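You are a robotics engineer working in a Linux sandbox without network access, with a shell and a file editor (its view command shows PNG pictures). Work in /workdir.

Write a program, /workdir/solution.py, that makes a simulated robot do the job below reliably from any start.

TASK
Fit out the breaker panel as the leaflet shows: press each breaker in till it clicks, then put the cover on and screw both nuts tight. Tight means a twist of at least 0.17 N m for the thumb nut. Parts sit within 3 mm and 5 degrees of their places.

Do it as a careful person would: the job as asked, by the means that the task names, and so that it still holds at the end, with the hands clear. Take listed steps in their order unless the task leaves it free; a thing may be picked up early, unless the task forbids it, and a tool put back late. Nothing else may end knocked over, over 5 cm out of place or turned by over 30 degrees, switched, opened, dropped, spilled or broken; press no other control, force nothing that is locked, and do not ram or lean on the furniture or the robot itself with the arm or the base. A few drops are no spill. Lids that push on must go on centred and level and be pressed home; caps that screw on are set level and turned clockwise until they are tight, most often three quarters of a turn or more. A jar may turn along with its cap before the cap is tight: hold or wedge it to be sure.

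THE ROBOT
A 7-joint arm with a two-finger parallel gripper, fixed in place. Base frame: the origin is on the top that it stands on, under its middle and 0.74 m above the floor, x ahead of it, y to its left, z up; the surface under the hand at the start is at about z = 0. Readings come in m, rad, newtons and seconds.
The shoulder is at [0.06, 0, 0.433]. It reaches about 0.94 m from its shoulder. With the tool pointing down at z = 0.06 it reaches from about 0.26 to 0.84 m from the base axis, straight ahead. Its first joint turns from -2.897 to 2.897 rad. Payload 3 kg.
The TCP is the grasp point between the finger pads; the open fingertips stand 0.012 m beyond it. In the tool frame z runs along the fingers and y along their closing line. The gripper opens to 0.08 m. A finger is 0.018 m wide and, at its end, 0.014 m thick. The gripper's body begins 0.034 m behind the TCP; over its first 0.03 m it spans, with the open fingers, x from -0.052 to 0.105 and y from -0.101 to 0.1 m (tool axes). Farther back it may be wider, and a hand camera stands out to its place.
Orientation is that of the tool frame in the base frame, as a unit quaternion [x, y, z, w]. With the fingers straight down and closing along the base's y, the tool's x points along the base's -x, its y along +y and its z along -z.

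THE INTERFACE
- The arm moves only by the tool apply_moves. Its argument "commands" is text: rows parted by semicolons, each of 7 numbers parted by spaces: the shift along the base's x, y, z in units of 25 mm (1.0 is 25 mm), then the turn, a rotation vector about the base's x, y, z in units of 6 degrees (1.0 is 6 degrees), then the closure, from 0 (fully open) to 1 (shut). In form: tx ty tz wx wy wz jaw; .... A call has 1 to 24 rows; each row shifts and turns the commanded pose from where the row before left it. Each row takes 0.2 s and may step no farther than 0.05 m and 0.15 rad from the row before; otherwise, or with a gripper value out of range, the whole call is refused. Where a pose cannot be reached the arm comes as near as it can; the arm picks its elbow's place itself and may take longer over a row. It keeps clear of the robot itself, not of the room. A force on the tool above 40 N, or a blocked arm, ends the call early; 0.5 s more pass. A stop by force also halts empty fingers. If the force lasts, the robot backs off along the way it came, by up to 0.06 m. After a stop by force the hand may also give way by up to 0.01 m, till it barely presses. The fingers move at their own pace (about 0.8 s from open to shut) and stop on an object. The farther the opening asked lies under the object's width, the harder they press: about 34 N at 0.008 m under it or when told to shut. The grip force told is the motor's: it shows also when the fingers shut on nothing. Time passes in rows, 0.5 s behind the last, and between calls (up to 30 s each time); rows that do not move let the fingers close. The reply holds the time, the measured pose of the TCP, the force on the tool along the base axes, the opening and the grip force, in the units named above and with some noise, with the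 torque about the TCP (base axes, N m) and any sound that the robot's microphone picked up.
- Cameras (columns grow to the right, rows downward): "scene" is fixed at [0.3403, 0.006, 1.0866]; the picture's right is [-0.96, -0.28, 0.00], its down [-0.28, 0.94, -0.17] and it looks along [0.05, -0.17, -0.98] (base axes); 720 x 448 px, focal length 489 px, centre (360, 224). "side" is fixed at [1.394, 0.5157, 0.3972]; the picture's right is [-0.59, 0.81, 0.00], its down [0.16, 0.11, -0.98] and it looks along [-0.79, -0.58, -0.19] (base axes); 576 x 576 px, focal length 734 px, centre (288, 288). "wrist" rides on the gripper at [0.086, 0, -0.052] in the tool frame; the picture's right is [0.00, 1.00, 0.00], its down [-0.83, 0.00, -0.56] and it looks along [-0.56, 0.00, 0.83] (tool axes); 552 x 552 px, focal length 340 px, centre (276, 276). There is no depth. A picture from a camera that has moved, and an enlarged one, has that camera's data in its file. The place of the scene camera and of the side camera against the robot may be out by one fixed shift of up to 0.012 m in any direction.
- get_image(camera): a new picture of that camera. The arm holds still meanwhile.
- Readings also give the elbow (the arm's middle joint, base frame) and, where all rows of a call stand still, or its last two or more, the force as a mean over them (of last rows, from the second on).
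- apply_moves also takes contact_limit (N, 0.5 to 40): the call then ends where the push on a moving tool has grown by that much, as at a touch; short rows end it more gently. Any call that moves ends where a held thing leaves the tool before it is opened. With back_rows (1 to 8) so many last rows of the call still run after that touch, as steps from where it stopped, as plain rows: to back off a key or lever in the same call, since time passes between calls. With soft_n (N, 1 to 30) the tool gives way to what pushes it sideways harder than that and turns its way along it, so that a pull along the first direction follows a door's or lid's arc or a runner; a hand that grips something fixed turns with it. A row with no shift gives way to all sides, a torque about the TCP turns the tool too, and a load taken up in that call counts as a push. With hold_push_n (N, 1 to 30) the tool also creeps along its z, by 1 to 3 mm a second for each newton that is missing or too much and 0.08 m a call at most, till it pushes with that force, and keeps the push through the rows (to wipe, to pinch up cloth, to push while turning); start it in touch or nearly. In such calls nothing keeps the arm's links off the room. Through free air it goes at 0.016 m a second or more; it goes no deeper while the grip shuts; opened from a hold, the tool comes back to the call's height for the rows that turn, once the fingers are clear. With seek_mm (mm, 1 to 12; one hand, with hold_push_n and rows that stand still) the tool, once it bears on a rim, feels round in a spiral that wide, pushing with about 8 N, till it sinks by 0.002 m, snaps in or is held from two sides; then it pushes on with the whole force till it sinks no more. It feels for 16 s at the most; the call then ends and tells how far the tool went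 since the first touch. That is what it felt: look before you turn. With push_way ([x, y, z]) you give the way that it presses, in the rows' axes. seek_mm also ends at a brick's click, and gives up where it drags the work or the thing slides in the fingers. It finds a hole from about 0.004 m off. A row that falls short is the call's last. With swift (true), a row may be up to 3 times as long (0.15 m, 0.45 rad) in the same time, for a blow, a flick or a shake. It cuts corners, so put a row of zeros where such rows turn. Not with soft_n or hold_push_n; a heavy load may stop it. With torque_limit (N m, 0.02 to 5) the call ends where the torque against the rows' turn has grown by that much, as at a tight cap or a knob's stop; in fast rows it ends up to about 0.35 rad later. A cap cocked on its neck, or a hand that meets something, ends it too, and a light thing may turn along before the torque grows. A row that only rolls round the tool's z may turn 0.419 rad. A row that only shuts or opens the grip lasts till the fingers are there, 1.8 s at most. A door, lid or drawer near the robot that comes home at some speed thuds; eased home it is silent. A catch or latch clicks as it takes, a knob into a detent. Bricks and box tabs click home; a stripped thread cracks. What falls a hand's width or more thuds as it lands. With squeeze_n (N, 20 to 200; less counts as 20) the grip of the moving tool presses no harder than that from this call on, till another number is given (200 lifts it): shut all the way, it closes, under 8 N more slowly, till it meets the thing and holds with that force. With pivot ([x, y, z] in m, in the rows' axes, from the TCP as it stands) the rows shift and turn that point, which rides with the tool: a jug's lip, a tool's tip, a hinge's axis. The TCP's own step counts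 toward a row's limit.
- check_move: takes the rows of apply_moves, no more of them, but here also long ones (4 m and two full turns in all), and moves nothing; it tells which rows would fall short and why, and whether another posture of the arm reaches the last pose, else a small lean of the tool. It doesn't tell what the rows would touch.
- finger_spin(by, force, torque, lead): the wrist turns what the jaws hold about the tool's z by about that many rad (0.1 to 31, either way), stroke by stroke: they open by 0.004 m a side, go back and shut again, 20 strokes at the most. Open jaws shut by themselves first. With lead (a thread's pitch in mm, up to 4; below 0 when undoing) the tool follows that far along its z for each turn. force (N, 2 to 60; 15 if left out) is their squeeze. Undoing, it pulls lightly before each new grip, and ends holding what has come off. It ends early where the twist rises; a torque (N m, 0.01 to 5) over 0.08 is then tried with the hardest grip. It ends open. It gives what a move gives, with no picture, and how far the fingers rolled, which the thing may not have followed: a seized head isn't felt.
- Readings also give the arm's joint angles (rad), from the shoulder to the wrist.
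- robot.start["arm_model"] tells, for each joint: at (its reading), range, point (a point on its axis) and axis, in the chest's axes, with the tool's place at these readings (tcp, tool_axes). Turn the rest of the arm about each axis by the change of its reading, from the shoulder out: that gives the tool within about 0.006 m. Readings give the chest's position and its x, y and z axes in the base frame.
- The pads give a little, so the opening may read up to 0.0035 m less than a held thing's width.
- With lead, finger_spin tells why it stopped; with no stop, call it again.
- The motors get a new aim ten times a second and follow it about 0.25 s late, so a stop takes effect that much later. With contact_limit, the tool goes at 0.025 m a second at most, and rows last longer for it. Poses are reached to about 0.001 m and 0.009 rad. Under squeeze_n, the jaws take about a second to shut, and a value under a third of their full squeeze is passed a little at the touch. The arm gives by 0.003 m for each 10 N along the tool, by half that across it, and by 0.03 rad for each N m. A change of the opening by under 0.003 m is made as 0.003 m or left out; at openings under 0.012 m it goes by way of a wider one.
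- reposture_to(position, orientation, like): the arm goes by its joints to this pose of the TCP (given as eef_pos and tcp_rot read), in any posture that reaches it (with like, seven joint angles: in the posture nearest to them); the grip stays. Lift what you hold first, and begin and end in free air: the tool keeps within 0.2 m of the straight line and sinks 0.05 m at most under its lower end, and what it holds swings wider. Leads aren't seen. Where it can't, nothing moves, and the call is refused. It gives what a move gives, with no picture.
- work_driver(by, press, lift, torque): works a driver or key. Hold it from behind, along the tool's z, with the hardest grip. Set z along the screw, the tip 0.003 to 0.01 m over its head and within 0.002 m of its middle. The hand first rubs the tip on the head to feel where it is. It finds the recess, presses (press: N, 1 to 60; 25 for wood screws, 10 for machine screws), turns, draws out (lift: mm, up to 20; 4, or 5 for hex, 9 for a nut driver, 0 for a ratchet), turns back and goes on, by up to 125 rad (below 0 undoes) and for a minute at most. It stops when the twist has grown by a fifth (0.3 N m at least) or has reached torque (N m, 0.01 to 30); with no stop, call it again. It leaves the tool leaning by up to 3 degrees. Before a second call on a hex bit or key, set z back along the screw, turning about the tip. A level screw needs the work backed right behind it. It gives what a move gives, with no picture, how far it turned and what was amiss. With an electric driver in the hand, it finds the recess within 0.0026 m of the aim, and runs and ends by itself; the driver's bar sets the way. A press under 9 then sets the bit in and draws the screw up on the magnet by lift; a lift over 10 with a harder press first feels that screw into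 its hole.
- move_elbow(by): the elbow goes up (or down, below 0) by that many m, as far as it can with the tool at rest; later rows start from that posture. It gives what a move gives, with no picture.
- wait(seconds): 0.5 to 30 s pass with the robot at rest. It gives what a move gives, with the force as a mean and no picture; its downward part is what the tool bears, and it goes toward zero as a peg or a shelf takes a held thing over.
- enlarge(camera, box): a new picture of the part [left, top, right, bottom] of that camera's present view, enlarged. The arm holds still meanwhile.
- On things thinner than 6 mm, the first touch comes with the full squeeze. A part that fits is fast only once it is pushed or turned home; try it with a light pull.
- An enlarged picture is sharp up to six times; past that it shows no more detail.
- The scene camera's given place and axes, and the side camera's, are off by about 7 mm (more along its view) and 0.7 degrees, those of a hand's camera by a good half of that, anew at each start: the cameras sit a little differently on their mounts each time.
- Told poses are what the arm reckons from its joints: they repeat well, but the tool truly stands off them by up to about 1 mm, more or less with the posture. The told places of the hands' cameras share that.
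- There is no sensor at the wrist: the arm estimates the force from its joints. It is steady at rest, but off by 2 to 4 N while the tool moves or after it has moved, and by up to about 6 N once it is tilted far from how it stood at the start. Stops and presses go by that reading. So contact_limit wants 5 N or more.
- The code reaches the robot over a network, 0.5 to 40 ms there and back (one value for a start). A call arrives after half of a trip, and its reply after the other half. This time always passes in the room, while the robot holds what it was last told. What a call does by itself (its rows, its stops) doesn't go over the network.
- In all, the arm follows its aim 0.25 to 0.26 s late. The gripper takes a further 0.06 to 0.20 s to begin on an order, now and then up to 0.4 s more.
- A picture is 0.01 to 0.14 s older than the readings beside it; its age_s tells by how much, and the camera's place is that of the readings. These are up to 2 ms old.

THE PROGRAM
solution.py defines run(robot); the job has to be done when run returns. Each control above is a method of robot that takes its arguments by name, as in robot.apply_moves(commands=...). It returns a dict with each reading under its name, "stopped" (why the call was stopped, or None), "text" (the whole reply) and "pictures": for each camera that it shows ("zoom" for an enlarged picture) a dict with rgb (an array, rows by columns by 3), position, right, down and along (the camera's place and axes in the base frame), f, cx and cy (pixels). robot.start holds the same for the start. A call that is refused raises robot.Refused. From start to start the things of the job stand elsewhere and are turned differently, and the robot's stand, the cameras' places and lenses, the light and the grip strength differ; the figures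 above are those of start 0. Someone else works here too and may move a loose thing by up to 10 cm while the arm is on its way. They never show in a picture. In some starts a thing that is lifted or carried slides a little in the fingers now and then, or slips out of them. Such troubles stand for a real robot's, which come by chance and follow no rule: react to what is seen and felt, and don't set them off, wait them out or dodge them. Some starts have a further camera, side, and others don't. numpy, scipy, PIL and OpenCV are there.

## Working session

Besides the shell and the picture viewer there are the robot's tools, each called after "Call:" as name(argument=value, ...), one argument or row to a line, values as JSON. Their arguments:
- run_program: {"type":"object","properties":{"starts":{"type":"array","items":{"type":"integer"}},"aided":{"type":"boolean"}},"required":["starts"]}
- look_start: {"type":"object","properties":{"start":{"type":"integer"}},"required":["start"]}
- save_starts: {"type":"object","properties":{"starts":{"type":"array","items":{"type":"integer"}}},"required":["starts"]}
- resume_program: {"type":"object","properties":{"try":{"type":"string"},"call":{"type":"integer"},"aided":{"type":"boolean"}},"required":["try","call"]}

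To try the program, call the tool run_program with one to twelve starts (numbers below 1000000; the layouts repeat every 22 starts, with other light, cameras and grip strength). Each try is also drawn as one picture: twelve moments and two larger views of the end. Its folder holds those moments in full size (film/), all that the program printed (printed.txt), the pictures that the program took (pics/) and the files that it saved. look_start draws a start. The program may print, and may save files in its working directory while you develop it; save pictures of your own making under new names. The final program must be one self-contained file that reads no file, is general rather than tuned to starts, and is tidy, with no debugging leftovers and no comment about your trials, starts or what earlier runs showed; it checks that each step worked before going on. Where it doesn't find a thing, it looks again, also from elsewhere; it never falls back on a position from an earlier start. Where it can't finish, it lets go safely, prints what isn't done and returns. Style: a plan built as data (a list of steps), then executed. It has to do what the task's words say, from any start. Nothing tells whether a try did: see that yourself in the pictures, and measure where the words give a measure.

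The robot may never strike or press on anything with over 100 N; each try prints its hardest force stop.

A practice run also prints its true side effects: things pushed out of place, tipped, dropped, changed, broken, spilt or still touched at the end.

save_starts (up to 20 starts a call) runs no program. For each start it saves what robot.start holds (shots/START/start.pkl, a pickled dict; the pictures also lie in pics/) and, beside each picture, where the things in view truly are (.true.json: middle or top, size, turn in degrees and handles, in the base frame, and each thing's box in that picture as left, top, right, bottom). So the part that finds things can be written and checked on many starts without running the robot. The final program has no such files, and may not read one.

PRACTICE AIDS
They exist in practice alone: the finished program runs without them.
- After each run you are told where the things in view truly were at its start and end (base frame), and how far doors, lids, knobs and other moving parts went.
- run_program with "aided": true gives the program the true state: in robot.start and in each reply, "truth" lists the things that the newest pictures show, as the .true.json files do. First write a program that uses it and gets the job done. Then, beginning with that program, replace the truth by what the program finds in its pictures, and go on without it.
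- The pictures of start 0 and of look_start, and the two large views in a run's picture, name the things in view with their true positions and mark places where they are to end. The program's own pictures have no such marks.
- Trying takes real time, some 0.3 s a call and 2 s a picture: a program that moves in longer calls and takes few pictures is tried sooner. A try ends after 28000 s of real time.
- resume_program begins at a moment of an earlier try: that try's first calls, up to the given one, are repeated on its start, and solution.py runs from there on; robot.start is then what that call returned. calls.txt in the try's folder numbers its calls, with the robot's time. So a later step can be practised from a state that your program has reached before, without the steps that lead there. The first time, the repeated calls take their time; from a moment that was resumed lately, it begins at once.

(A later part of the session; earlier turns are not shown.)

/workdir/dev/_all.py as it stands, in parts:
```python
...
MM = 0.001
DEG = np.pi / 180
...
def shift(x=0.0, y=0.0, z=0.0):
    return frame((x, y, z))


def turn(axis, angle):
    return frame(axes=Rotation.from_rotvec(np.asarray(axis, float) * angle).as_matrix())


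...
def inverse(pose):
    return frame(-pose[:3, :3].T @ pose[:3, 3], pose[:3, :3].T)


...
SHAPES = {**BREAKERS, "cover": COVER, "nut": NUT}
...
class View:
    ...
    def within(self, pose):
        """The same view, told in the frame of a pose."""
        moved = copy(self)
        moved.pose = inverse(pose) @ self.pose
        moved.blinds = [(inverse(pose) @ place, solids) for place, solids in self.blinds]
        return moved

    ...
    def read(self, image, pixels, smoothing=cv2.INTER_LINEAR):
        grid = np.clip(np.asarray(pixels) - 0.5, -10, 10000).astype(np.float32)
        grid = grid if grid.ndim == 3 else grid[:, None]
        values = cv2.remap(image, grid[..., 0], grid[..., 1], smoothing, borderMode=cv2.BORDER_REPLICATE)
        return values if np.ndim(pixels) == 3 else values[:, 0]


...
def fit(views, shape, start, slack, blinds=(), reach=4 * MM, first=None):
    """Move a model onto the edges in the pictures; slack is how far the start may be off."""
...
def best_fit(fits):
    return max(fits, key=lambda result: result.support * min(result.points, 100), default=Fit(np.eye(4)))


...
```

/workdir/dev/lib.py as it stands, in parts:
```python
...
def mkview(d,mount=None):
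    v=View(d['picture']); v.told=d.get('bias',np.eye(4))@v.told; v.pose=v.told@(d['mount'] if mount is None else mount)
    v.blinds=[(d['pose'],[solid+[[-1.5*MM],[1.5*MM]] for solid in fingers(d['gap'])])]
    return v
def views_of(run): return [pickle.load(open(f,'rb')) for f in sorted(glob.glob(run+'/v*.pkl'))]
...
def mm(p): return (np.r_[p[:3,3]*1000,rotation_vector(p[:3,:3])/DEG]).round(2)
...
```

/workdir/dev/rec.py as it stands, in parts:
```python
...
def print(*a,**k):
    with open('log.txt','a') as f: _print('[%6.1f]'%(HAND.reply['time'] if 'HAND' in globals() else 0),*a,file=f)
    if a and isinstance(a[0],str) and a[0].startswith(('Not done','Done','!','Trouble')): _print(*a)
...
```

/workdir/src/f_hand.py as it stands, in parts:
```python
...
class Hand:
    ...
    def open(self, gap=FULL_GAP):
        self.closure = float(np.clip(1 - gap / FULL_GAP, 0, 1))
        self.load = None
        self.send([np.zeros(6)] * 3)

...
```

```bash
cd /workdir; cat dev/build.py dev/rec.py dev/resume.py dev/sumlog.py dev/lib.py dev/e7.py dev/t_plan.py; ls; ls tries 2>/dev/null | tail -20
```

```text
import sys,glob,re
src=''.join(open(f).read() for f in sorted(glob.glob('/workdir/src/*.py')))
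if len(sys.argv)>1:
    src+='\n\n'+open('/workdir/dev/rec.py').read()
    for f in sys.argv[1:]:
        if f!='rec': src+='\n\n'+open(f).read()
else:
    src=''.join(l for l in src.splitlines(True) if not l.lstrip().startswith('dbg('))
open('/workdir/solution.py','w').write(src.rstrip()+'\n')
compile(src,'solution.py','exec')
import pickle, time
np.set_printoptions(precision=4,suppress=True,linewidth=200)
_view=Hand.view
_count=[0]
def _rec_view(self,picture):
    v=_view(self,picture)
    _count[0]+=1; v.number=_count[0]
    pickle.dump(dict(picture=dict(picture),pose=self.pose,gap=self.gap,bias=self.bias,mount=self.mount,joints=self.joints,truth=getattr(self,'_truth',None),load=self.load and (self.load.pose,self.load.part.kind,self.load.taken.grip.width),bench=getattr(self,'_bench',None) and (self._bench.panel,self._bench.leaflet,[(p.kind,p.pose,p.fitted) for p in self._bench.parts])),open('v%03d.pkl'%_count[0],'wb'))
    return v
Hand.view=_rec_view
class _Spy:
    def __init__(s,robot,hand): s._r=robot; s._h=hand
    def __getattr__(s,n):
        a=getattr(s._r,n)
        if n in('start','Refused'): return a
        def f(**k):
            r=a(**k)
            if 'truth' in r and n in('get_image','enlarge'): s._h._truth=r['truth']
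            t=r.get('text','')
            extra=[l for l in t.split('\n') if not l.startswith(('time:','eef_pos','tcp_rot','ft_force','moment','finger_gap','gripper_force','joint angles','elbow','chest','joints allow','mean force','stops so far')) and l.strip()]
            if n not in('get_image','enlarge','check_move') and (extra or r.get('stopped')): print('   [%s t=%.1f]'%(n,r.get('time',0)),' | '.join(extra),'STOPPED' if r.get('stopped') else '',r.get('ft_force'))
            return r
        return f
_init=Hand.__init__
def _rec_init(self,robot):
    _init(self,robot); self.robot=_Spy(robot,self); globals()['HAND']=self
Hand.__init__=_rec_init
_binit=Bench.__init__
def _rec_binit(self,panel):
    _binit(self,panel)
    if 'HAND' in globals(): HAND._bench=self
Bench.__init__=_rec_binit
_print=print
def print(*a,**k):
    with open('log.txt','a') as f: _print('[%6.1f]'%(HAND.reply['time'] if 'HAND' in globals() else 0),*a,file=f)
    if a and isinstance(a[0],str) and a[0].startswith(('Not done','Done','!','Trouble')): _print(*a)
def mm(p): return (np.r_[p[:3,3]*1000,rotation_vector(p[:3,:3])/DEG]).round(2)
def dbg(*a): print(*[round(float(x),3) if isinstance(x,(float,np.floating)) else x for x in a])
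import glob as _glob
def resumed(robot,run,s,n=None):
    class R:
        start=pickle.load(open(f'/workdir/shots/{s}/start.pkl','rb'))
        def __getattr__(self,k): return getattr(robot,k)
    hand=Hand(R()); F=sorted(_glob.glob(f'/workdir/runs/{run}/v*.pkl')); d=pickle.load(open(F[-1 if n is None else n-1],'rb'))
    hand.mount=d['mount']; hand.bias=d['bias']; hand.note(robot.wait(seconds=0.5)); hand.closure=1-hand.gap/FULL_GAP
    b=Bench(d['bench'][0]); b.leaflet=d['bench'][1]; b.parts=[Part(k,p,fitted=f) for k,p,f in d['bench'][2]]
    for p in b.parts:
        if p.kind in POLES and abs(p.pose[2,3]-b.level-TRAY_Z)<.002 and np.abs(carry(inverse(b.panel),p.pose[:3,3]))[1]<.003: p.fitted=True
    V=[]
    for f in F[:4]:
        x=pickle.load(open(f,'rb')); v=View(x['picture']); v.pose=x['bias']@v.told@d['mount']; V.append(v)
    b.cast=colour_cast(V,b.panel)
    for f in F[:24]:
        x=pickle.load(open(f,'rb'))
        if x['bench']: b.footing+=[p[:2,3] for k,p,_ in x['bench'][2]]
    b.footing+=list(carry(b.panel,corners(PANEL.hull[4]))[:,:2])
    return hand,b
import sys,re,glob
for r in sorted(glob.glob('/workdir/runs/%s_*'%sys.argv[1]),key=lambda r:int(r.split('start')[1])):
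    L=open(r+'/log.txt').read().splitlines(); print('==',r.split('/')[-1],len([l for l in L if '] pick' in l]),'picks')
    for l in L:
        show=any(k in l for k in('Trouble','Not done','slid?','limit at 40','out of reach','heard: ','sought','Refused','blocked','left the tool')) and not ('heard: snap ' in l and '|' not in l)
        if 'hover v' in l and ('False' in l): show=True
        if 'stands v' in l and ('False' in l): show=True
        if 'missing' in l and '[]' not in l: show=True
        m=re.search(r'in hand v \d+ (\S+) \d+ \[([^\]]*)\]',l)
        if m:
            a=[abs(float(x)) for x in m[2].split()]
            if float(m[1])<.62 or max(a[:3])>1.6 or max(a[3:])>1.6: show=True
        m=re.search(r'after \w+ v \d+ (\S+) \d+ \[([^\]]*)\]',l)
        if m:
            a=[abs(float(x)) for x in m[2].split()]
            if float(m[1])<.65 or max(a[:3])>1.3 or max(a[3:])>1.3: show=True
        m=re.search(r'(nut touch|  touch|laid) (\S+)',l)
        if m and float(m[2])>{'nut touch':7,'  touch':3,'laid':1.5}[m[1]]: show=True
        if show: print(l[:int(sys.argv[2]) if len(sys.argv)>2 else 190])
import glob,pickle,json,os,time
import numpy as np
np.set_printoptions(precision=3,suppress=True,linewidth=200)
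exec(compile(''.join(open(f).read() for f in sorted(glob.glob('/workdir/src/*.py'))),'/workdir/dev/_all.py','exec'))
open('/workdir/dev/_all.py','w').write(''.join(open(f).read() for f in sorted(glob.glob('/workdir/src/*.py'))))
def start(s): return pickle.load(open(f'/workdir/shots/{s}/start.pkl','rb'))
def truth(s):
    th={}
    for f in glob.glob(f'/workdir/shots/{s}/pics/*.true.json'):
        for t in json.load(open(f))['things']: th.setdefault((t['name'],tuple(t['centre'])),t)
    return list(th.values())
def overlay(view,items,im=None,scale=1):
    if im is None: im=cv2.resize(view.rgb[...,::-1].copy(),None,fx=scale,fy=scale,interpolation=cv2.INTER_CUBIC)
    for shape,pose in items:
        m=match_edges(view,shape,pose,2,())
        if not m: continue
        u=view.project(carry(pose,m[0]))
        for p,q,w in zip(u,m[1],m[3]):
            c=(0,255,0) if w>0.3 and np.linalg.norm(p-q)<1 else (255,0,255)
            cv2.rectangle(im,(int(p[0]*scale),int(p[1]*scale)),(int(p[0]*scale),int(p[1]*scale)+1),c,-1)
    return im
def load(run,n):
    d=pickle.load(open(f'{run}/v{n:03d}.pkl','rb')); return d
def mkview(d,mount=None):
    v=View(d['picture']); v.told=d.get('bias',np.eye(4))@v.told; v.pose=v.told@(d['mount'] if mount is None else mount)
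    v.blinds=[(d['pose'],[solid+[[-1.5*MM],[1.5*MM]] for solid in fingers(d['gap'])])]
    return v
def views_of(run): return [pickle.load(open(f,'rb')) for f in sorted(glob.glob(run+'/v*.pkl'))]
SURV={int(r.split('start')[1]):r for r in sorted(glob.glob('/workdir/runs/00[89]_start*'))}
def six(m): return np.r_[m[:3,3]*1000,rotation_vector(m[:3,:3])*1000]
def mm(p): return (np.r_[p[:3,3]*1000,rotation_vector(p[:3,:3])/DEG]).round(2)
def dbg(*a): print(*[round(float(x),3) if isinstance(x,(float,np.floating)) else x for x in a])
def bench_of(d):
    b=Bench(d['bench'][0]); b.leaflet=d['bench'][1]; b.parts=[Part(k,p,fitted=f) for k,p,f in d['bench'][2]]; return b
RUN,S,N='021_start6',6,82
def run(robot):
    hand,bench=resumed(robot,RUN,S,N); step=PLAN[6]
    part=fetch(hand,bench,'cover',bench.panel@step.seat); first=hand.load.pose.copy(); dbg('nominal->first',mm(first@hand.load.taken.grip.pose))
    bring(hand,bench,step); hand.load.pose=first
    def est():
        v=hand.look(); out=[]
        for slack,reach in ((np.array([5*MM,1*MM,5*MM,1.5*DEG,3*DEG,1.5*DEG]),1.2*MM),(np.array([5*MM,1*MM,.1*MM,.5*DEG,.05*DEG,1.5*DEG]),1.2*MM)):
            f=fit([v.within(hand.pose)],COVER,first,slack,(),reach); out+=[round(float(f.support),2),mm(inverse(first)@f.pose)]
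        dbg('   est',_count[0],*out)
    est()
    seat=bench.panel@step.seat
    for x,y,a in [(0,0,0)]*3+[(1,0,0),(2,0,0),(-1,0,0),(-2,0,0),(0,1,0),(0,2,0),(0,-1,0),(0,-2,0),(1.5,0,0),(-1.5,0,0),(0,1.5,0),(0,-1.5,0),(0,0,.6),(0,0,-.6),(0,0,0)]:
        tool=seat@flat(x*MM,y*MM,a*DEG)@inverse(first)
        hand.move(shift(z=17*MM)@tool); p0=mm(inverse(seat)@hand.pose@first)
        s=hand.move(shift(z=8*MM)@tool,1*MM,contact_limit=5)
        dbg('try',x,y,a,'STOP' if s else 'pass',p0[[0,1,5]],mm(inverse(seat)@hand.pose@first),hand.force)
        hand.move(shift(z=10*MM)@hand.pose,3*MM); est()
exec(open('/workdir/dev/lib.py').read())
import sys
W=pickle.load(open('dev/worlds.pkl','rb'))
def lean(h): return np.degrees(np.arccos(min(1,-h.tool[2,2])))
for s in map(int,sys.argv[1:]):
    pan,leaf,parts=W[s]; b=Bench(pan); b.leaflet=leaf; b.parts=[Part(k,p) for k,p in parts]; arm=Arm(start(s))
    b.footing+=[p.middle[:2] for p in b.parts]+list(carry(pan,corners(PANEL.hull[4]))[:,:2])+[leaf[:2,3]]
    print('start',s)
    for kind in ('red','green','blue','green','yellow','blue','cover','nut','nut'):
        L=b.loose(kind)
        if not L: continue
        part=L[0]; t0=time.time(); txt='%-6s (%.2f,%.2f) r%.2f up%s:'%(kind,*carry(inverse(pan),part.middle)[:2],np.linalg.norm(part.middle[:2]-[.06,0]),'xyz'[np.abs(part.pose[2,:3]).argmax()])
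        for _ in range(4):
            up=part.pose[2,2]>.9
            H=holds_on(arm,b,part,fitting_grips(kind)) if up else []
            if H: txt+=' FIT c%.1f w%d l%d'%(H[0].cost,H[0].grip.width*1000,lean(H[0])); break
            pl=plan_shift(arm,b,part) if kind!='cover' else None
            if not pl: txt+=' STUCK'; break
            a,c=pl; part.pose=c.pose
            txt+=' [w%d l%d c%.1f -> up%s l%d c%.1f (%.2f,%.2f) dq%.1f]'%(a.grip.width*1000,lean(a),a.cost,'xyz'[np.abs(part.pose[2,:3]).argmax()],lean(c),c.cost,*carry(inverse(pan),part.middle)[:2],np.abs(a.joints-c.joints).max())
        b.parts.remove(part)
        print('  ',txt,'%.1fs'%(time.time()-t0))
dev
pics
runs
shots
solution.py
src
start0
v
```

```bash
cd /workdir; ls runs | tail -12; python3 dev/sumlog.py 021 170 | head -90
```

```text
019_start14
020_start10
020_start2
020_start6
020_start7
021_start10
021_start2
021_start6
021_start7
022_start6
023_start6
024_start6
== 021_start2 20 picks
[ 107.8]   hover v 30 False 0.767 [0. 0. 0. 0. 0. 0.]
[ 171.8]   slid? 0.795 0.839 [ 0.24  0.03 -0.65  0.13 -0.47 -0.04]
[ 213.3]    [reposture_to t=215.0] stopped: the held thing left the tool; the commanded pose is now the measured one STOPPED [0.8, 1.1, 1.1]
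[ 216.1] Trouble with the green breaker in slot 3: the green part slipped out of the fingers.
[ 289.3]    [apply_moves t=291.1] heard: snap | stopped in row 6: the force on the tool changed by as much as was asked; the commanded pose now lies on the row's line, as
[ 318.0]   in hand v 55 0.938 194 [-0.42 -0.16 -0.57 -0.12  1.95 -0.18] gap 0.044 [-0.3 -1.9 -0.2]
[ 344.3]    [apply_moves t=345.4] stopped in row 1: the force on the tool passed its limit at 40 N (the readings are from after the stop); the commanded pose is now the m
[ 345.4]    [apply_moves t=347.1] stopped in row 7: the held thing left the tool; the commanded pose is now the measured one STOPPED [-1.0, -0.3, -1.5]
[ 348.2] Trouble with the blue breaker in slot 4: the blue part slipped out of the fingers.
[ 448.6]   in hand v 71 0.969 195 [-0.9  -0.1   0.27 -0.08  2.3  -0.04] gap 0.044 [-2.4 -3.5  0.7]
[ 606.3] Trouble with the yellow breaker in slot 6 and 7: the arm refused its way: it found no way there; nothing moved.
[ 613.2]   slid? 0.234 0.78 [-0.07 -0.02  5.23 -0.03 -0.2  -0.09]
[ 613.2]   in hand v 89 0.78 379 [-0.07 -0.02  5.23 -0.03 -0.2  -0.09] gap 0.044 [-2.4 -0.4  0.1]
[ 648.4]    [reposture_to t=649.7] stopped: the held thing left the tool; the commanded pose is now the measured one STOPPED [-0.7, 1.9, 1.3]
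[ 650.9] Trouble with the yellow breaker in slot 6 and 7: the yellow part slipped out of the fingers.
[ 683.4]   slid? 0.741 0.986 [-0.79 -0.05 -0.09 -0.11  1.44 -0.15]
[ 717.7] Trouble with the yellow breaker in slot 6 and 7: the arm refused its way: it found no way there; nothing moved.
[ 727.1]   slid? 0.216 0.846 [-0.23  0.01  5.05  0.08 -0.89 -0.02]
[ 727.1]   in hand v 101 0.846 375 [-0.23  0.01  5.05  0.08 -0.89 -0.02] gap 0.044 [-2.5  0.8 -3.1]
[ 758.5] Trouble with the yellow breaker in slot 6 and 7: the arm refused its way: it found no way there; nothing moved.
[ 800.0] Trouble with the yellow breaker in slot 6 and 7: the arm refused its way: it found no way there; nothing moved.
[ 812.6] Not done: the yellow breaker in slot 6 and 7, the blue breaker in slot 8, the cover, the front nut, the back nut.
== 021_start6 18 picks
[ 153.9]   slid? 0.391 0.721 [ 0.06 -0.02  3.82  0.01  1.42  0.07]
[ 153.9]   in hand v 29 0.721 344 [ 0.06 -0.02  3.82  0.01  1.42  0.07] gap 0.043 [ 1.9  0.2 -1.7]
[ 351.6]   slid? 0.872 1.0 [-1.77  0.18  0.63 -0.06  7.13  0.2 ]
[ 351.6]   in hand v 52 1.0 168 [-1.77  0.18  0.63 -0.06  7.13  0.2 ] gap 0.044 [-3.  -3.8 -1.1]
[ 490.4]   in hand v 70 0.796 344 [ 0.03 -0.02  4.36 -0.02  0.1   0.  ] gap 0.043 [ 1.6  0.4 -3.1]
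[ 528.3]   slid? 0.73 1.0 [-2.31 -0.11 -0.52  0.19  6.2  -0.21]
[ 528.3]   in hand v 74 1.0 172 [-2.31 -0.11 -0.52  0.19  6.2  -0.21] gap 0.044 [-0.7 -0.2 -3.2]
[ 572.6]   in hand v 81 0.567 303 [-0.03 -0.07  0.05 -0.09 -0.03 -0.14] gap 0.043 [-0.9  0.6 -1.5]
[ 622.3]   slid? 0.868 0.996 [ 0.07  0.05  0.16 -0.03 -0.34 -0.01]
[ 867.5]   in hand v 100 1.0 60 [ 0.29 -0.06  1.8  -0.11 -0.66 -0.01] gap 0.024 [-0.4  0.7  0.1]
== 021_start7 17 picks
[ 243.5]   slid? 0.718 0.969 [ 3.1  -0.27 -3.86 -0.05  7.12 -0.06]
[ 243.5]   in hand v 42 0.969 137 [ 3.1  -0.27 -3.86 -0.05  7.12 -0.06] gap 0.044 [ 1.  -0.6 -0.2]
[ 321.9]   slid? 0.488 1.0 [-2.08  0.19 -0.06  0.2   7.41  0.08]
[ 321.9]   in hand v 52 1.0 166 [-2.08  0.19 -0.06  0.2   7.41  0.08] gap 0.044 [ 0.5  0.3 -3. ]
[ 400.0]   slid? 0.826 0.894 [ 0.84  0.03 -1.58  0.07  0.69  0.05]
[ 407.6]   slid? 0.888 0.953 [-0.89  0.06  0.08 -0.33  0.88  0.13]
[ 512.3]   slid? 0.322 0.764 [-0.14 -0.03  6.64 -0.02  0.87 -0.08]
[ 512.3]   in hand v 76 0.764 292 [-0.14 -0.03  6.64 -0.02  0.87 -0.08] gap 0.043 [-1.1 -1.9 -2. ]
[ 551.3]   slid? 0.793 0.864 [ 0.23 -0.14 -0.57  0.22  0.73  0.08]
[ 551.3]   in hand v 82 0.793 223 [-0.35  0.67  1.08 -0.03 -1.66 -0.12] gap 0.04 [ 0.1 -2.4 -2.8]
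[ 556.2]   laid 10.807 [ 0.6 -1.1 -2. ] [0.32, -0.01, 0.21]
[ 556.2] Trouble with the cover: the cover did not come down onto the rim.
[ 564.8]   in hand v 83 0.848 254 [ 0.62 -0.88 -2.05  0.51  2.6   0.24] gap 0.04 [ 0.8 -1.4 -2.6]
[ 564.8]    [apply_moves t=566.8] stopped in row 3: the force on the tool passed its limit at 40 N (the readings are from after the stop); the commanded pose is now the m
[ 585.4]   slid? 0.677 0.895 [-0.08  0.11  0.12  0.21  0.34 -0.35]
[ 590.6]   slid? 0.897 0.984 [-0.24  0.34  0.77 -0.14 -1.02 -0.05]
[ 593.2]   slid? 0.673 0.98 [ 0.14 -0.23 -0.33  0.03  0.35  0.09]
[ 597.8]   laid 11.959 [ 0.2 -2.7 -2. ] [0.39, 0.02, 0.14]
[ 597.8] Trouble with the cover: the cover did not come down onto the rim.
[ 625.4]    [apply_moves t=626.8] stopped in row 6: the held thing left the tool; the commanded pose is now the measured one STOPPED [1.0, -2.0, 0.3]
[ 627.9] Trouble with the cover: the cover part slipped out of the fingers.
[ 657.2]   slid? 0.776 0.984 [-1.03 -0.02 -0.88 -0.5   0.1   0.  ]
[ 664.0]   in hand v 96 0.775 235 [-0.29  0.68  1.44 -0.13 -2.13 -0.02] gap 0.04 [-0.1 -2.8 -2.6]
[ 668.5]   laid 11.081 [ 0.2 -1.9 -1.8] [0.37, -0.24, 0.04]
[ 668.5] Trouble with the cover: the cover did not come down onto the rim.
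[ 677.1]   slid? 0.667 0.991 [ 0.46 -0.86 -2.21  0.44  2.85  0.12]
[ 677.1]   in hand v 97 0.991 226 [ 0.46 -0.86 -2.21  0.44  2.85  0.12] gap 0.04 [-0.5 -2.  -3.3]
[ 696.5]    [apply_moves t=697.7] stopped in row 4: the held thing left the tool; the commanded pose is now the measured one STOPPED [1.0, -0.9, 0.1]
[ 698.8] Trouble with the cover: the cover part slipped out of the fingers.
== 021_start10 20 picks
[ 202.8]   slid? 0.445 0.695 [-0.38 -0.04  0.42 -0.03  0.29  0.06]
[ 385.9]    [apply_moves t=386.9] stopped in row 2: the force on the tool passed its limit at 40 N (the readings are from after the stop); the commanded pose is now the m
[ 467.2]   slid? 0.789 0.894 [ 0.85  0.24 -0.4  -0.22 -0.66 -0.27]
[ 588.7]   slid? 0.874 1.0 [-0.39  0.01  0.08  0.12  1.63 -0.01]
[ 588.7]   in hand v 86 1.0 106 [-0.39  0.01  0.08  0.12  1.63 -0.01] gap 0.043 [-3.1 -1.  -5.7]
[ 625.5]   slid? 0.525 0.586 [ 0.46  0.1  -0.16  0.03 -0.56 -0.05]
[ 625.5]   in hand v 91 0.525 301 [ 0.23  0.02 -0.09 -0.04 -0.28 -0.07] gap 0.043 [ 0.2 -0.2 -1.7]
[1096.8] after nut v 113 0.958 48 [ 0.04 -0.97 -1.62  0.   -0.   -0.  ]
```

```bash
cd /workdir; for s in 2 7; do echo == $s; grep -n -B4 "left the tool" runs/021_start$s/log.txt | cut -c1-170; done; echo; sed -n 1,200p runs/021_start7/log.txt | sed -n 60,140p | cut -c1-150
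```

```text
== 2
28-[ 195.3] pick green w 0.044 lean 30.162 cost 1.458 at [ 0.5336 -0.0344  0.0111]
29-[ 203.6]   hover v 41 True 0.662 [ 0.27  1.07 -0.89 -0.35  0.06  0.  ]
30-[ 211.2]   shut 0.044 38.1 [0.9 2.6 0.8] [-0.19 -0.1   0.29 -0.23  0.23  0.14]
31-[ 213.3]   in hand v 42 0.948 116 [-0.33  0.02 -0.95  0.35 -0.08 -0.16] gap 0.044 [ 0.5  0.7 -0.9]
32:[ 213.3]    [reposture_to t=215.0] stopped: the held thing left the tool; the commanded pose is now the measured one STOPPED [0.8, 1.1, 1.1]
--
62-[ 332.4] pick blue w 0.044 lean 0.066 cost 0.0 at [ 0.4643 -0.003   0.0359]
63-[ 338.8]   hover v 58 True 0.624 [ 0.42 -0.04 -0.35 -0.    0.04 -0.13]
64-[ 344.3]    [apply_moves t=345.4] stopped in row 1: the force on the tool passed its limit at 40 N (the readings are from after the stop); the commanded pose is now th
65-[ 345.4]   shut 0.044 38.0 [-0.8 -1.4  0.6] [ 0.8  -0.63 -0.3   0.    0.11  0.05]
66:[ 345.4]    [apply_moves t=347.1] stopped in row 7: the held thing left the tool; the commanded pose is now the measured one STOPPED [-1.0, -0.3, -1.5]
--
136-[ 623.2] pick yellow w 0.044 lean 0.042 cost 0.01 at [ 0.4666 -0.0341  0.036 ]
137-[ 634.9]   hover v 91 True 0.768 [-0.12 -0.14  0.11  0.01 -0.02 -0.01]
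138-[ 641.8]   shut 0.044 38.2 [-2.5 -0.6  2.4] [ 0.11 -0.59 -0.14 -0.26  0.1   0.  ]
139-[ 643.9]   in hand v 92 0.771 384 [-0.32  0.11 -0.51  0.28 -0.28 -0.11] gap 0.044 [-0.9 -1.2 -1.7]
140:[ 648.4]    [reposture_to t=649.7] stopped: the held thing left the tool; the commanded pose is now the measured one STOPPED [-0.7, 1.9, 1.3]
== 7
168-[ 616.0]   stands v 90 True 0.936 [-0.43  0.24 -0.07  0.    0.02  0.02]
169-[ 616.0] pick cover w 0.04 lean 10.387 cost 2.021 at [ 0.1944 -0.2665  0.0291]
170-[ 618.6]   hover v 91 True 0.935 [-0.03  0.16 -0.1  -0.08  0.02 -0.02]
171-[ 625.4]   shut 0.04 40.7 [-0.6 -1.1  2.2] [0.56 0.12 0.08 0.24 0.14 0.07]
172:[ 625.4]    [apply_moves t=626.8] stopped in row 6: the held thing left the tool; the commanded pose is now the measured one STOPPED [1.0, -2.0, 0.3]
--
190-[ 686.8]   stands v 98 True 0.946 [ 0.06 -0.22 -0.1   0.01 -0.01  0.04]
191-[ 686.8] pick cover w 0.04 lean 10.385 cost 2.034 at [ 0.1946 -0.2666  0.029 ]
192-[ 689.8]   hover v 99 True 0.956 [-0.22  0.04  0.01 -0.06  0.   -0.  ]
193-[ 696.5]   shut 0.04 41.2 [ 0.6 -2.9 -1.9] [ 0.17 -0.18  0.09  0.28 -0.11  0.21]
194:[ 696.5]    [apply_moves t=697.7] stopped in row 4: the held thing left the tool; the commanded pose is now the measured one STOPPED [1.0, -0.9, 0.1]

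[ 282.0]   panel 0.95 515 [-0.27 -0.   -0.33 -0.03  0.    0.06]
[ 287.5]   in hand v 49 0.741 297 [ 0.21  0.09 -0.17  0.06 -0.21  0.03] gap 0.043 [ 1.5 -1.2 -2.5]
[ 287.5]   panel 0.928 459 [ 0.09  0.09  0.04  0.02 -0.02 -0.06]
[ 289.2]    [apply_moves t=290.9] stopped in row 6: the force on the tool changed by as much as was asked; the commanded pose now lies on the row's li
[ 292.0]   touch 1.452 [ 0.4 -0.9 -0.9]
[ 296.6]    [apply_moves t=297.5] heard: snap  [-5.7, 2.2, 22.5]
[ 297.5]   pressed True 0.152 [-5.7  2.2 22.5]
[ 303.4] after blue v 50 0.876 246 [ 0.19  0.17  0.34  0.06  0.01 -0.23]
[ 303.4] pick green w 0.044 lean 20.039 cost 1.751 at [ 0.5014 -0.0195  0.0105]
[ 312.7]   hover v 51 True 0.674 [ 0.59  0.78 -2.1  -0.21  0.05 -0.03]
[ 319.8]   shut 0.044 40.6 [ 2.4 -1.5 -0.6] [-0.16  0.14 -0.14  0.12  0.05  0.07]
[ 321.9]   slid? 0.488 1.0 [-2.08  0.19 -0.06  0.2   7.41  0.08]
[ 321.9]   in hand v 52 1.0 166 [-2.08  0.19 -0.06  0.2   7.41  0.08] gap 0.044 [ 0.5  0.3 -3. ]
[ 327.1]   in hand v 53 1.0 166 [ 0.72 -0.51 -0.49 -0.48 -0.05 -0.22] gap 0.044 [-2.  -2.2 -0.3]
[ 330.0]    [apply_moves t=331.8] stopped in row 6: the force on the tool changed by as much as was asked; the commanded pose now lies on the row's li
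[ 332.9]   put [ 0.3676  0.3935 -0.5082] [-2.7 -3.4 -0.2]
[ 336.1]   stands v 55 True 0.71 [ 7.5   1.22 -0.96 -0.03  0.18  0.11]
[ 336.1] pick green w 0.044 lean 0.185 cost 0.001 at [ 0.6283 -0.0273  0.0363]
[ 343.6]   hover v 56 True 0.734 [ 0.09 -0.24 -0.38  0.    0.02 -0.07]
[ 350.2]   shut 0.043 40.7 [-0.2 -3.  -0.1] [-0.26  0.05  0.02 -0.05  0.12 -0.1 ]
[ 352.3]   in hand v 57 0.876 300 [ 0.25  0.11 -0.83  0.14 -0.02 -0.05] gap 0.043 [ 0.6 -0.6 -0.7]
[ 357.3]   in hand v 58 0.722 299 [-0.41 -0.04  0.39 -0.02  0.4   0.04] gap 0.043 [ 0.8 -2.2 -1.7]
[ 357.3]   panel 0.965 480 [-0.16  0.1   0.11 -0.   -0.03  0.04]
[ 362.6]   in hand v 59 0.741 299 [ 0.16 -0.   -0.12 -0.02 -0.19 -0.05] gap 0.043 [0.6 0.2 0. ]
[ 362.6]   panel 0.892 480 [ 0.14 -0.1  -0.05  0.    0.04 -0.05]
[ 364.7]    [apply_moves t=366.4] stopped in row 6: the force on the tool changed by as much as was asked; the commanded pose now lies on the row's li
[ 367.5]   touch 1.445 [1.  0.7 0.9]
[ 373.0]    [apply_moves t=373.9] heard: snap  [-4.1, 3.9, 26.6]
[ 373.9]   pressed True 0.145 [-4.1  3.9 26.6]
[ 380.0] after green v 60 0.824 246 [-0.29  0.11  0.05  0.04 -0.03 -0.38]
[ 380.0] pick yellow w 0.044 lean 20.156 cost 1.627 at [ 0.6231 -0.3436  0.0244]
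[ 390.9]   hover v 61 True 0.638 [-0.47  0.6  -0.05  0.19  0.02  0.03]
[ 397.9]   shut 0.044 41.6 [-0.8 -1.8 -0.1] [-0.39 -0.02 -0.47 -0.23  0.21  0.11]
[ 400.0]   slid? 0.826 0.894 [ 0.84  0.03 -1.58  0.07  0.69  0.05]
[ 400.0]   in hand v 62 0.826 316 [ 0.95  0.05 -1.33  0.68 -0.05  0.35] gap 0.044 [ 1.  -3.2 -1.1]
[ 407.6]   slid? 0.888 0.953 [-0.89  0.06  0.08 -0.33  0.88  0.13]
[ 407.6]   in hand v 63 0.888 314 [-0.77  0.05  0.07 -0.39  0.42  0.15] gap 0.044 [ 1.5  1.1 -1.6]
[ 413.1]   put [ 0.3056 -0.0921 -0.6192] [ 1.  -0.9  4. ]
[ 417.2]   stands v 64 True 0.638 [0. 0. 0. 0. 0. 0.]
[ 417.2] pick yellow w 0.044 lean 0.0 cost 0.001 at [ 0.6258 -0.02    0.0373]
[ 424.2]   hover v 65 True 0.641 [-0.75 -0.83 -1.47  0.    0.   -0.04]
[ 431.0]   shut 0.044 40.8 [ 0.9 -0.6 -1. ] [-0.48  0.6  -0.35 -0.07 -0.08 -0.26]
[ 433.1]   in hand v 66 0.84 344 [ 0.27  0.04 -0.34 -0.01 -0.06  0.21] gap 0.044 [ 0.6 -2.2 -2. ]
[ 440.7]   in hand v 67 0.746 343 [ 0.02  0.03  0.02  0.11  0.09 -0.02] gap 0.044 [-0.2 -1.7 -1.6]
[ 440.7]   panel 0.955 492 [-0.19  0.1   0.03 -0.02 -0.01  0.04]
[ 447.2]   in hand v 68 0.804 343 [ 0.17 -0.01 -0.2   0.01 -0.1  -0.03] gap 0.044 [ 0.8 -2.1 -2.1]
[ 447.2]   panel 0.815 526 [ 0.35 -0.08 -0.07  0.03  0.01  0.  ]
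[ 449.3]    [apply_moves t=451.0] stopped in row 6: the force on the tool changed by as much as was asked; the commanded pose now lies on the row's li
[ 452.1]   touch 1.671 [ 1.6 -1.6 -1.1]
[ 453.0]    [apply_moves t=453.9] heard: snap  [0.9, -1.3, 4.1]
[ 453.9]   pressed True 0.271 [ 0.9 -1.3  4.1]
[ 459.8] after yellow v 69 0.884 291 [-0.05  0.17  0.38  0.07  0.2  -0.35]
[ 459.8] pick blue w 0.044 lean 30.237 cost 1.386 at [ 0.7309 -0.3548  0.0117]
[ 468.4]   hover v 70 True 0.989 [0. 0. 0. 0. 0. 0.]
[ 475.6]   shut 0.044 41.0 [1.7 0.8 1.7] [-0.44  0.05 -0.28 -0.22  0.29  0.04]
[ 477.7]   in hand v 71 0.985 190 [ 0.92 -0.03 -0.79  0.1  -0.83 -0.37] gap 0.044 [-0.1 -1.6 -0.3]
[ 482.6]   in hand v 72 0.995 189 [-0.92 -0.04  0.53 -0.05  0.03 -0.18] gap 0.044 [-2.2 -2.4 -0.2]
[ 485.4]    [apply_moves t=487.2] stopped in row 7: the force on the tool changed by as much as was asked; the commanded pose now lies on the row's li
[ 488.3]   put [ 0.1225 -0.2615  0.1569] [-1.1 -2.9  0.8]
[ 491.6]   stands v 73 True 0.705 [-1.27 -0.4  -1.01 -0.01  0.05  0.15]
[ 491.6] pick blue w 0.044 lean 0.05 cost 0.0 at [ 0.5643 -0.0193  0.0363]
[ 499.0]   hover v 74 True 0.71 [ 0.07  0.47 -0.52  0.03  0.03  0.05]
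[ 505.3]   shut 0.043 41.4 [-2.3 -3.6  3.2] [ 0.39  0.37 -0.45  0.23  0.11  0.07]
[ 507.4]   in hand v 75 0.786 299 [-0.19  0.05 -0.52 -0.03  0.2   0.1 ] gap 0.043 [ 0.8 -3.  -3. ]
[ 512.3]   slid? 0.322 0.764 [-0.14 -0.03  6.64 -0.02  0.87 -0.08]
[ 512.3]   in hand v 76 0.764 292 [-0.14 -0.03  6.64 -0.02  0.87 -0.08] gap 0.043 [-1.1 -1.9 -2. ]
[ 512.3]   panel 0.906 404 [-0.27 -0.08  0.07 -0.02 -0.04  0.01]
[ 517.5]   in hand v 77 0.652 291 [ 0.18 -0.02 -0.06  0.02 -0.27 -0.07] gap 0.043 [-1.8 -1.2 -0.6]
[ 517.5]   panel 0.863 448 [ 0.32  0.39  0.06 -0.02  0.02  0.06]
[ 519.6]    [apply_moves t=521.3] stopped in row 6: the force on the tool changed by as much as was asked; the commanded pose now lies on the row's li
[ 522.4]   touch 1.225 [-1.9 -3.4  1.2]
[ 523.4]    [apply_moves t=524.3] heard: snap  [1.3, -4.6, 0.6]
[ 524.3]   pressed True -0.075 [ 1.3 -4.6  0.6]
[ 530.2] after blue v 78 0.898 207 [ 0.04 -0.2   0.3   0.1   0.11 -0.14]
[ 530.2] pick cover w 0.04 lean 10.072 cost 1.609 at [ 0.1946 -0.2663  0.0291]
[ 535.9]   hover v 79 True 0.948 [-0.51 -0.31 -0.13 -0.41  0.09 -0.03]
[ 542.5]   shut 0.04 40.7 [ 0.5 -2.8  0.2] [-0.04  0.15 -0.23  0.07 -0.33 -0.3 ]
[ 544.6]   in hand v 80 0.922 238 [ 0.01  0.05 -0.21 -0.2   0.52  0.09] gap 0.04 [ 0.4 -0.6 -2.8]
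[ 548.8]   in hand v 81 0.847 259 [-0.55  0.51  1.08 -0.21 -1.38  0.03] gap 0.04 [-0.6 -3.3 -3. ]
[ 548.8]   panel 0.92 218 [-0.3  -0.36 -0.14 -0.01  0.03 -0.03]
[ 551.3]   slid? 0.793 0.864 [ 0.23 -0.14 -0.57  0.22  0.73  0.08]
```

```bash
cd /workdir; cat > dev/t_hand.py <<'EOF'
exec(open('/workdir/dev/lib.py').read())
import sys
for run in sys.argv[1:]:
    V=views_of('runs/'+run); print(run,len(V))
    for n,d in enumerate(V,1):
        if d['load'] and d['load'][1]=='cover':
            print(n,[t for t in d['truth'] if 'cover' in t['name']][:1]); break
EOF
python3 dev/t_hand.py 021_start7
```

```text
021_start7 99
80 [{'name': 'panel cover', 'centre': [0.194, -0.267, 0.081], 'size': [0.242, 0.16, 0.024], 'yaw': 96.0, 'tilt': 0, 'foot_top_z': [0.068, 0.093]}]
```

```bash
cd /workdir; cat > dev/t_hand.py <<'EOF'
exec(open('/workdir/dev/lib.py').read())
import sys
def tiers(views,shape,pose):
    a=fit(views,shape,pose,np.array([2*MM,1*MM,.6*MM,.5*DEG,.4*DEG,1.5*DEG]),(),1.5*MM)
    b=fit(views,shape,pose,np.array([5*MM,1*MM,5*MM,1.5*DEG,3*DEG,1.5*DEG]),(),2*MM)
    c=fit(views,shape,pose,np.array([5*MM,1*MM,5*MM,1.5*DEG,3*DEG,1.5*DEG]),(),4*MM)
    slack = np.array([8 * MM, 1 * MM, 8 * MM, 1.5 * DEG, 8 * DEG, 1.5 * DEG])
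    s=best_fit(fit(views, shape, shift(x * MM, 0, z * MM) @ turn(Y, angle * DEG) @ pose, slack,(),2.5*MM)
                        for x, z in ((0, 0), (0, 4), (0, -3), (4, 1), (-4, 1)) for angle in (-16, -7, 0, 7, 16))
    return a,b,c,s
for run in sys.argv[2:]:
    V=views_of('runs/'+run); print(run,len(V)); pose=None; last=-9
    for n,d in enumerate(V,1):
        if d['load'] and d['load'][1] in sys.argv[1].split(','):
            if n!=last+1: pose=d['load'][0]; first=pose; print(' new',d['load'][1],d['load'][2])
            last=n
            v=mkview(d).within(d['pose']); T=tiers([v],SHAPES[d['load'][1]],pose)
            print('  ',n,' | '.join('%.2f %s'%(f.support,' '.join('%.1f'%x for x in mm(f.pose@inverse(first)))) for f in T))
            best=T[0]
            for f,m in zip(T[1:],(.04,.06,.08)):
                if f.support>best.support+m: best=f
            pose=best.pose
EOF
python3 dev/t_hand.py cover 021_start7 021_start6 021_start10
```

```text
021_start7 99
 new cover 0.04
   80 0.87 -0.1 0.2 -0.0 -0.1 0.2 0.1 | 0.95 0.0 0.0 -0.2 -0.2 0.5 0.1 | 0.92 0.0 0.1 -0.2 -0.2 0.5 0.1 | 0.86 -0.1 0.1 -0.1 -0.3 0.4 -0.0
   81 0.98 -0.1 0.2 -0.1 -0.1 0.5 0.3 | 0.96 -0.4 0.5 0.5 -0.3 -0.5 0.0 | 0.93 -0.5 0.6 0.9 -0.4 -0.9 0.1 | 0.93 -0.5 0.6 0.9 -0.4 -0.9 0.1
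   82 0.92 -0.1 0.2 -0.0 -0.1 0.4 0.4 | 0.78 -0.9 1.1 1.9 -0.5 -2.5 -0.0 | 0.78 -0.9 1.1 1.9 -0.5 -2.5 -0.0 | 0.79 -0.9 0.3 -0.1 -0.2 -9.6 -0.0
   83 0.86 -0.0 0.1 -0.3 -0.1 0.3 0.0 | 0.86 -0.0 0.1 -0.2 -0.1 0.2 0.1 | 0.99 -0.0 0.1 -0.2 -0.1 0.2 0.1 | 0.98 -0.1 0.2 -0.2 0.0 0.2 0.2
 new cover 0.04
   86 0.99 -0.1 0.2 0.2 0.2 0.2 -0.4 | 0.97 -0.2 0.2 0.3 0.3 0.2 -0.3 | 0.68 -0.5 1.1 2.2 -0.0 -2.6 -0.4 | 0.88 -0.1 0.1 0.1 0.2 0.4 -0.3
   87 0.86 -0.2 0.1 0.4 0.2 0.1 -0.2 | 0.93 -0.3 0.2 0.9 -0.0 -0.7 -0.5 | 0.92 -0.3 0.2 0.9 -0.0 -0.7 -0.5 | 0.98 -0.3 0.5 0.9 0.1 -0.7 -0.4
   88 0.97 -0.3 0.4 0.8 0.0 -0.7 -0.4 | 0.80 -0.5 1.1 2.2 -0.1 -2.7 -0.5 | 0.79 -0.5 1.1 2.2 -0.1 -2.7 -0.5 | 0.80 -0.5 1.1 2.3 -0.1 -2.8 -0.5
   89 0.97 -0.3 0.4 0.7 0.2 -0.5 -0.4 | 0.98 -0.2 0.3 0.3 0.3 0.1 -0.2 | 0.80 -0.5 0.9 2.2 -0.0 -2.8 -0.4 | 0.98 -0.2 0.3 0.3 0.3 0.2 -0.2
 new cover 0.04
   94 0.73 -1.2 1.4 0.1 0.2 0.3 0.0 | 0.67 -1.5 0.9 1.1 -0.6 -2.7 0.1 | 0.78 -1.5 0.7 1.0 -0.6 -2.5 0.1 | 0.99 -0.9 -0.1 -1.0 -0.5 0.3 0.1
   95 0.95 -1.0 0.0 -0.9 -0.4 0.3 0.3 | 0.93 -1.2 0.2 -0.2 -0.6 -0.7 0.0 | 0.98 -1.2 0.4 -0.2 -0.5 -0.7 0.1 | 0.97 -1.2 0.3 -0.2 -0.6 -0.7 0.1
   96 0.94 -0.9 0.1 -0.8 -0.4 0.2 0.2 | 0.77 -1.5 1.0 1.2 -0.7 -2.8 0.1 | 0.77 -1.5 0.9 1.1 -0.7 -2.7 0.1 | 0.99 -1.1 0.3 -0.4 -0.4 -0.4 0.2
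   97 0.90 -0.9 0.0 -1.0 -0.3 0.1 0.1 | 1.00 -0.9 0.1 -1.0 -0.3 0.1 0.1 | 0.90 -0.9 0.0 -1.0 -0.3 0.1 0.1 | 0.90 -0.9 0.0 -1.0 -0.3 0.1 0.1
021_start6 105
 new cover 0.04
   86 0.92 -0.0 0.2 -0.7 0.2 0.1 0.0 | 0.95 -0.1 0.2 -0.8 0.2 0.3 0.0 | 0.95 -0.1 0.2 -0.8 0.2 0.3 0.0 | 0.95 -0.1 0.2 -0.8 0.2 0.3 0.0
   87 0.86 -0.1 0.2 -0.7 0.2 0.2 0.0 | 0.97 -0.1 0.2 -0.7 0.2 0.2 0.0 | 0.86 -0.1 0.2 -0.7 0.2 0.2 0.0 | 0.98 -0.1 0.2 -0.6 0.2 0.1 0.0
   88 0.98 -0.0 0.2 -0.5 0.1 -0.0 0.0 | 0.88 0.0 0.2 -0.5 0.1 -0.2 0.0 | 0.82 -0.1 0.2 -0.3 -0.1 0.3 -0.0 | 0.87 0.0 0.2 -0.5 0.1 -0.2 0.0
021_start10 113
 new cover 0.012000000000000004
   94 0.95 0.0 0.3 -0.4 0.1 0.1 0.0 | 0.95 0.0 0.4 -0.4 0.2 0.1 0.0 | 0.94 0.0 0.4 -0.4 0.2 0.1 0.0 | 0.95 0.0 0.4 -0.4 0.2 0.1 0.0
   95 0.97 -0.0 0.3 -0.4 0.1 0.1 0.1 | 0.97 -0.0 0.3 -0.4 0.1 0.1 0.1 | 0.97 -0.0 0.3 -0.4 0.1 0.1 0.1 | 0.97 -0.0 0.3 -0.4 0.1 0.1 0.1
   96 0.98 -0.0 0.3 -0.4 0.1 0.1 0.1 | 0.99 -0.0 0.3 -0.4 0.1 0.1 0.1 | 0.98 -0.0 0.3 -0.4 0.1 0.1 0.1 | 0.98 -0.0 0.3 -0.4 0.1 0.1 0.1
```

```bash
cd /workdir; python3 dev/t_hand.py nut,blue 021_start6 | cut -c1-170; python3 dev/t_hand.py yellow 021_start7 021_start10 | cut -c1-170
```

```text
021_start6 105
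 new blue 0.044
   42 0.86 0.5 0.2 0.4 0.2 -0.1 0.1 | 0.87 0.6 0.2 0.4 0.3 -0.2 0.1 | 0.87 0.6 0.2 0.4 0.3 -0.2 0.1 | 0.88 0.6 0.2 0.4 0.3 -0.2 0.1
   43 0.75 0.5 0.1 0.4 0.2 -0.1 0.1 | 0.75 0.5 0.1 0.4 0.2 -0.2 0.0 | 0.75 0.5 0.1 0.4 0.2 -0.2 0.0 | 0.75 0.5 0.1 0.4 0.2 -0.2 0.0
   44 0.75 0.5 0.1 0.4 0.2 -0.1 -0.0 | 0.75 0.5 0.2 0.4 0.2 -0.2 0.0 | 0.75 0.5 0.2 0.4 0.2 -0.2 0.0 | 0.75 0.5 0.2 0.4 0.2 -0.2 0.0
 new blue 0.044
   74 0.43 -0.3 -0.2 -0.2 0.1 -0.1 -0.3 | 0.73 -3.1 -0.2 1.1 0.3 -1.2 -0.2 | 0.73 -3.1 -0.2 1.1 0.3 -1.2 -0.2 | 1.00 -2.3 -0.1 -0.6 0.2 6.5 -0.2
   75 1.00 -1.9 -0.1 -0.8 0.2 6.5 -0.2 | 1.00 -1.8 -0.2 -0.9 0.1 6.5 -0.2 | 1.00 -1.8 -0.2 -0.9 0.1 6.5 -0.2 | 1.00 -1.8 -0.2 -0.9 0.1 6.5 -0.2
 new blue 0.044
   79 0.91 -0.2 0.2 -0.3 0.1 0.1 -0.1 | 0.91 -0.2 0.2 -0.3 0.2 0.1 -0.0 | 0.92 -0.2 0.2 -0.3 0.2 0.1 -0.0 | 0.92 -0.2 0.2 -0.3 0.2 0.0 -0.1
   80 0.73 -0.2 0.2 -0.3 0.2 0.1 -0.0 | 0.73 -0.3 0.2 -0.3 0.2 0.2 -0.0 | 0.73 -0.3 0.2 -0.3 0.2 0.2 -0.0 | 0.73 -0.3 0.2 -0.3 0.2 0.2 -0.0
   81 0.57 -0.3 0.1 -0.2 0.1 0.1 -0.2 | 0.57 -0.3 0.1 -0.2 0.1 0.2 -0.2 | 0.57 -0.3 0.1 -0.2 0.1 0.2 -0.2 | 0.57 -0.4 0.1 -0.2 0.1 0.3 -0.2
 new nut 0.0242
   91 1.00 0.0 0.1 -0.1 -0.1 -0.0 -0.0 | 1.00 0.2 0.1 -0.3 -0.4 0.1 -0.0 | 1.00 0.2 0.1 -0.3 -0.4 0.1 -0.0 | 1.00 0.5 0.1 -0.4 -0.4 0.4 -0.1
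   92 1.00 0.3 0.2 -0.3 -0.1 -0.1 -0.0 | 1.00 0.3 0.1 -0.3 -0.4 -0.3 -0.0 | 1.00 0.3 0.1 -0.3 -0.4 -0.3 -0.0 | 1.00 0.1 0.1 -0.1 -0.4 -0.6 0.0
   93 1.00 0.3 0.1 -0.3 -0.2 -0.1 0.0 | 1.00 0.3 0.1 -0.3 -0.4 -0.3 0.0 | 1.00 0.3 0.1 -0.3 -0.4 -0.3 0.0 | 1.00 0.0 0.1 -0.1 -0.3 -0.7 0.0
 new nut 0.0242
   99 1.00 -0.2 0.2 -0.5 0.1 -0.1 -0.0 | 1.00 0.4 0.2 -0.8 0.3 -0.1 -0.0 | 1.00 0.4 0.2 -0.8 0.3 -0.1 -0.0 | 1.00 0.5 0.2 -0.9 0.3 0.1 0.0
   100 1.00 1.7 0.2 0.2 0.1 -0.1 -0.0 | 1.00 0.6 0.2 1.0 0.1 -0.7 -0.0 | 1.00 0.6 0.2 1.0 0.1 -0.7 -0.0 | 1.00 0.5 0.2 1.1 0.1 -0.9 -0.0
   101 0.98 1.4 0.2 0.4 0.1 -0.1 0.0 | 0.98 0.7 0.2 1.0 0.2 -0.8 -0.0 | 0.98 0.7 0.2 1.0 0.2 -0.8 -0.0 | 0.98 0.4 0.2 1.2 0.2 -1.1 -0.0
021_start7 99
 new yellow 0.044
   62 0.88 0.1 0.1 -0.5 0.3 0.2 0.1 | 0.88 0.1 0.1 -0.5 0.3 0.2 0.2 | 0.83 0.9 0.1 -1.3 0.7 -0.1 0.3 | 0.89 0.7 0.0 -1.0 0.2 -0.1 0.1
   63 0.88 0.5 0.1 -0.7 0.2 -0.2 0.2 | 0.88 0.5 0.1 -0.7 0.2 -0.3 0.1 | 0.87 0.2 0.1 -1.3 0.2 0.4 0.3 | 0.96 0.1 0.1 -1.3 0.2 0.8 0.3
 new yellow 0.044
   66 0.85 0.2 0.0 -0.3 -0.0 -0.0 0.2 | 0.84 0.3 0.0 -0.3 -0.0 -0.1 0.2 | 0.84 0.3 0.0 -0.3 -0.0 -0.1 0.2 | 0.85 0.3 0.0 -0.3 -0.0 -0.1 0.2
   67 0.75 0.3 0.1 -0.3 0.1 0.0 0.2 | 0.75 0.3 0.1 -0.3 0.1 0.0 0.2 | 0.75 0.3 0.1 -0.3 0.1 0.0 0.2 | 0.75 0.3 0.1 -0.3 0.1 0.1 0.2
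   68 0.80 0.4 0.1 -0.5 0.1 -0.0 0.1 | 0.80 0.5 0.1 -0.5 0.1 -0.1 0.2 | 0.80 0.5 0.1 -0.5 0.1 -0.1 0.2 | 0.80 0.5 0.1 -0.5 0.1 -0.1 0.2
021_start10 113
 new yellow 0.044
   76 0.99 0.3 0.2 0.3 -0.2 -0.1 -0.1 | 0.99 -0.0 0.1 0.4 -0.3 0.5 -0.2 | 0.99 -0.0 0.1 0.4 -0.3 0.5 -0.2 | 0.99 -0.1 0.1 0.5 -0.3 0.5 -0.2
   77 0.99 0.1 0.2 0.4 -0.2 -0.0 -0.3 | 0.99 -0.1 0.2 0.5 -0.1 0.3 -0.3 | 0.99 -0.1 0.2 0.5 -0.1 0.3 -0.3 | 0.99 -0.2 0.2 0.5 -0.1 0.6 -0.3
 new yellow 0.044
   80 0.68 0.3 0.2 -0.5 0.1 -0.1 -0.1 | 0.69 0.4 0.2 -0.5 0.2 -0.2 -0.1 | 0.68 0.4 0.2 -0.5 0.2 -0.2 -0.1 | 0.72 0.3 0.3 -0.5 0.3 -0.1 -0.0
   81 0.72 0.3 0.2 -0.4 0.2 -0.1 -0.1 | 0.71 0.3 0.3 -0.4 0.3 -0.1 -0.1 | 0.71 0.3 0.3 -0.4 0.3 -0.1 -0.1 | 0.73 0.2 0.2 -0.4 0.2 -0.1 -0.1
   82 0.75 0.5 0.3 -0.7 0.2 -0.1 -0.2 | 0.75 0.6 0.3 -0.7 0.3 -0.1 -0.1 | 0.75 0.6 0.3 -0.7 0.3 -0.1 -0.1 | 0.76 0.5 0.3 -0.6 0.2 0.1 -0.1
```

```bash
cd /workdir; grep -n -A14 "556.2\] Trouble" runs/021_start7/log.txt | cut -c1-420; grep -n "" runs/021_start7/calls.txt | awk '$0 ~ /56[0-9]\./' | cut -c1-260 | head -20; ls runs/021_start7 | head -8; ls runs/021_start7/film
```

```text
145:[ 556.2] Trouble with the cover: the cover did not come down onto the rim.
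146-[ 564.8]   in hand v 83 0.848 254 [ 0.62 -0.88 -2.05  0.51  2.6   0.24] gap 0.04 [ 0.8 -1.4 -2.6]
147-[ 564.8]    [apply_moves t=566.8] stopped in row 3: the force on the tool passed its limit at 40 N (the readings are from after the stop); the commanded pose is now the measured one STOPPED [1.8, -1.5, -2.7]
148-[ 567.9]    [apply_moves t=568.8] stopped in row 2: the force on the tool changed by as much as was asked; the commanded pose now lies on the row's line, as far along as the tool got STOPPED [1.2, -1.1, -2.7]
149-[ 569.9]   put [-1.5716 -1.7086 38.9408] [ 1.1 -1.6 -2.3]
150-[ 573.2]   stands v 84 True 0.912 [ 0.77  0.35  0.17  0.3  -0.02 -0.54]
151-[ 573.2] pick cover w 0.04 lean 10.179 cost 2.033 at [ 0.1945 -0.2661  0.0292]
152-[ 576.4]   hover v 85 True 0.958 [-0.04 -0.1   0.03 -0.21  0.   -0.  ]
153-[ 583.3]   shut 0.04 41.0 [ 0.2 -0.4  2.3] [ 0.1   0.   -0.24 -0.26 -0.09  0.34]
154-[ 585.4]   slid? 0.677 0.895 [-0.08  0.11  0.12  0.21  0.34 -0.35]
155-[ 585.4]   in hand v 86 0.895 274 [-0.08  0.11  0.12  0.21  0.34 -0.35] gap 0.04 [ 0.4 -1.4 -2.2]
156-[ 590.6]   slid? 0.897 0.984 [-0.24  0.34  0.77 -0.14 -1.02 -0.05]
157-[ 590.6]   in hand v 87 0.984 230 [-0.24  0.34  0.77 -0.14 -1.02 -0.05] gap 0.04 [ 0.5 -2.5 -1.7]
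158-[ 590.6]   panel 0.943 231 [ 0.14 -0.09 -0.06  0.01  0.01  0.03]
159-[ 593.2]   slid? 0.673 0.98 [ 0.14 -0.23 -0.33  0.03  0.35  0.09]
368:368 560.6 s apply_moves
369:369 562.1 s reposture_to
370:370 563.6 s reposture_to
371:371 564.8 s reposture_to
372:372 564.8 s get_image
373:373 566.8 s apply_moves
374:374 567.9 s wait
375:375 568.8 s apply_moves
376:376 569.9 s wait
calls.txt
film
film.png
log.txt
pics
printed.txt
solution.py
v001.pkl
00_0s.png
01_28s.png
02_75s.png
03_98s.png
04_123s.png
05_174s.png
06_218s.png
07_307s.png
08_380s.png
09_474s.png
10_654s.png
11_702s.png
```

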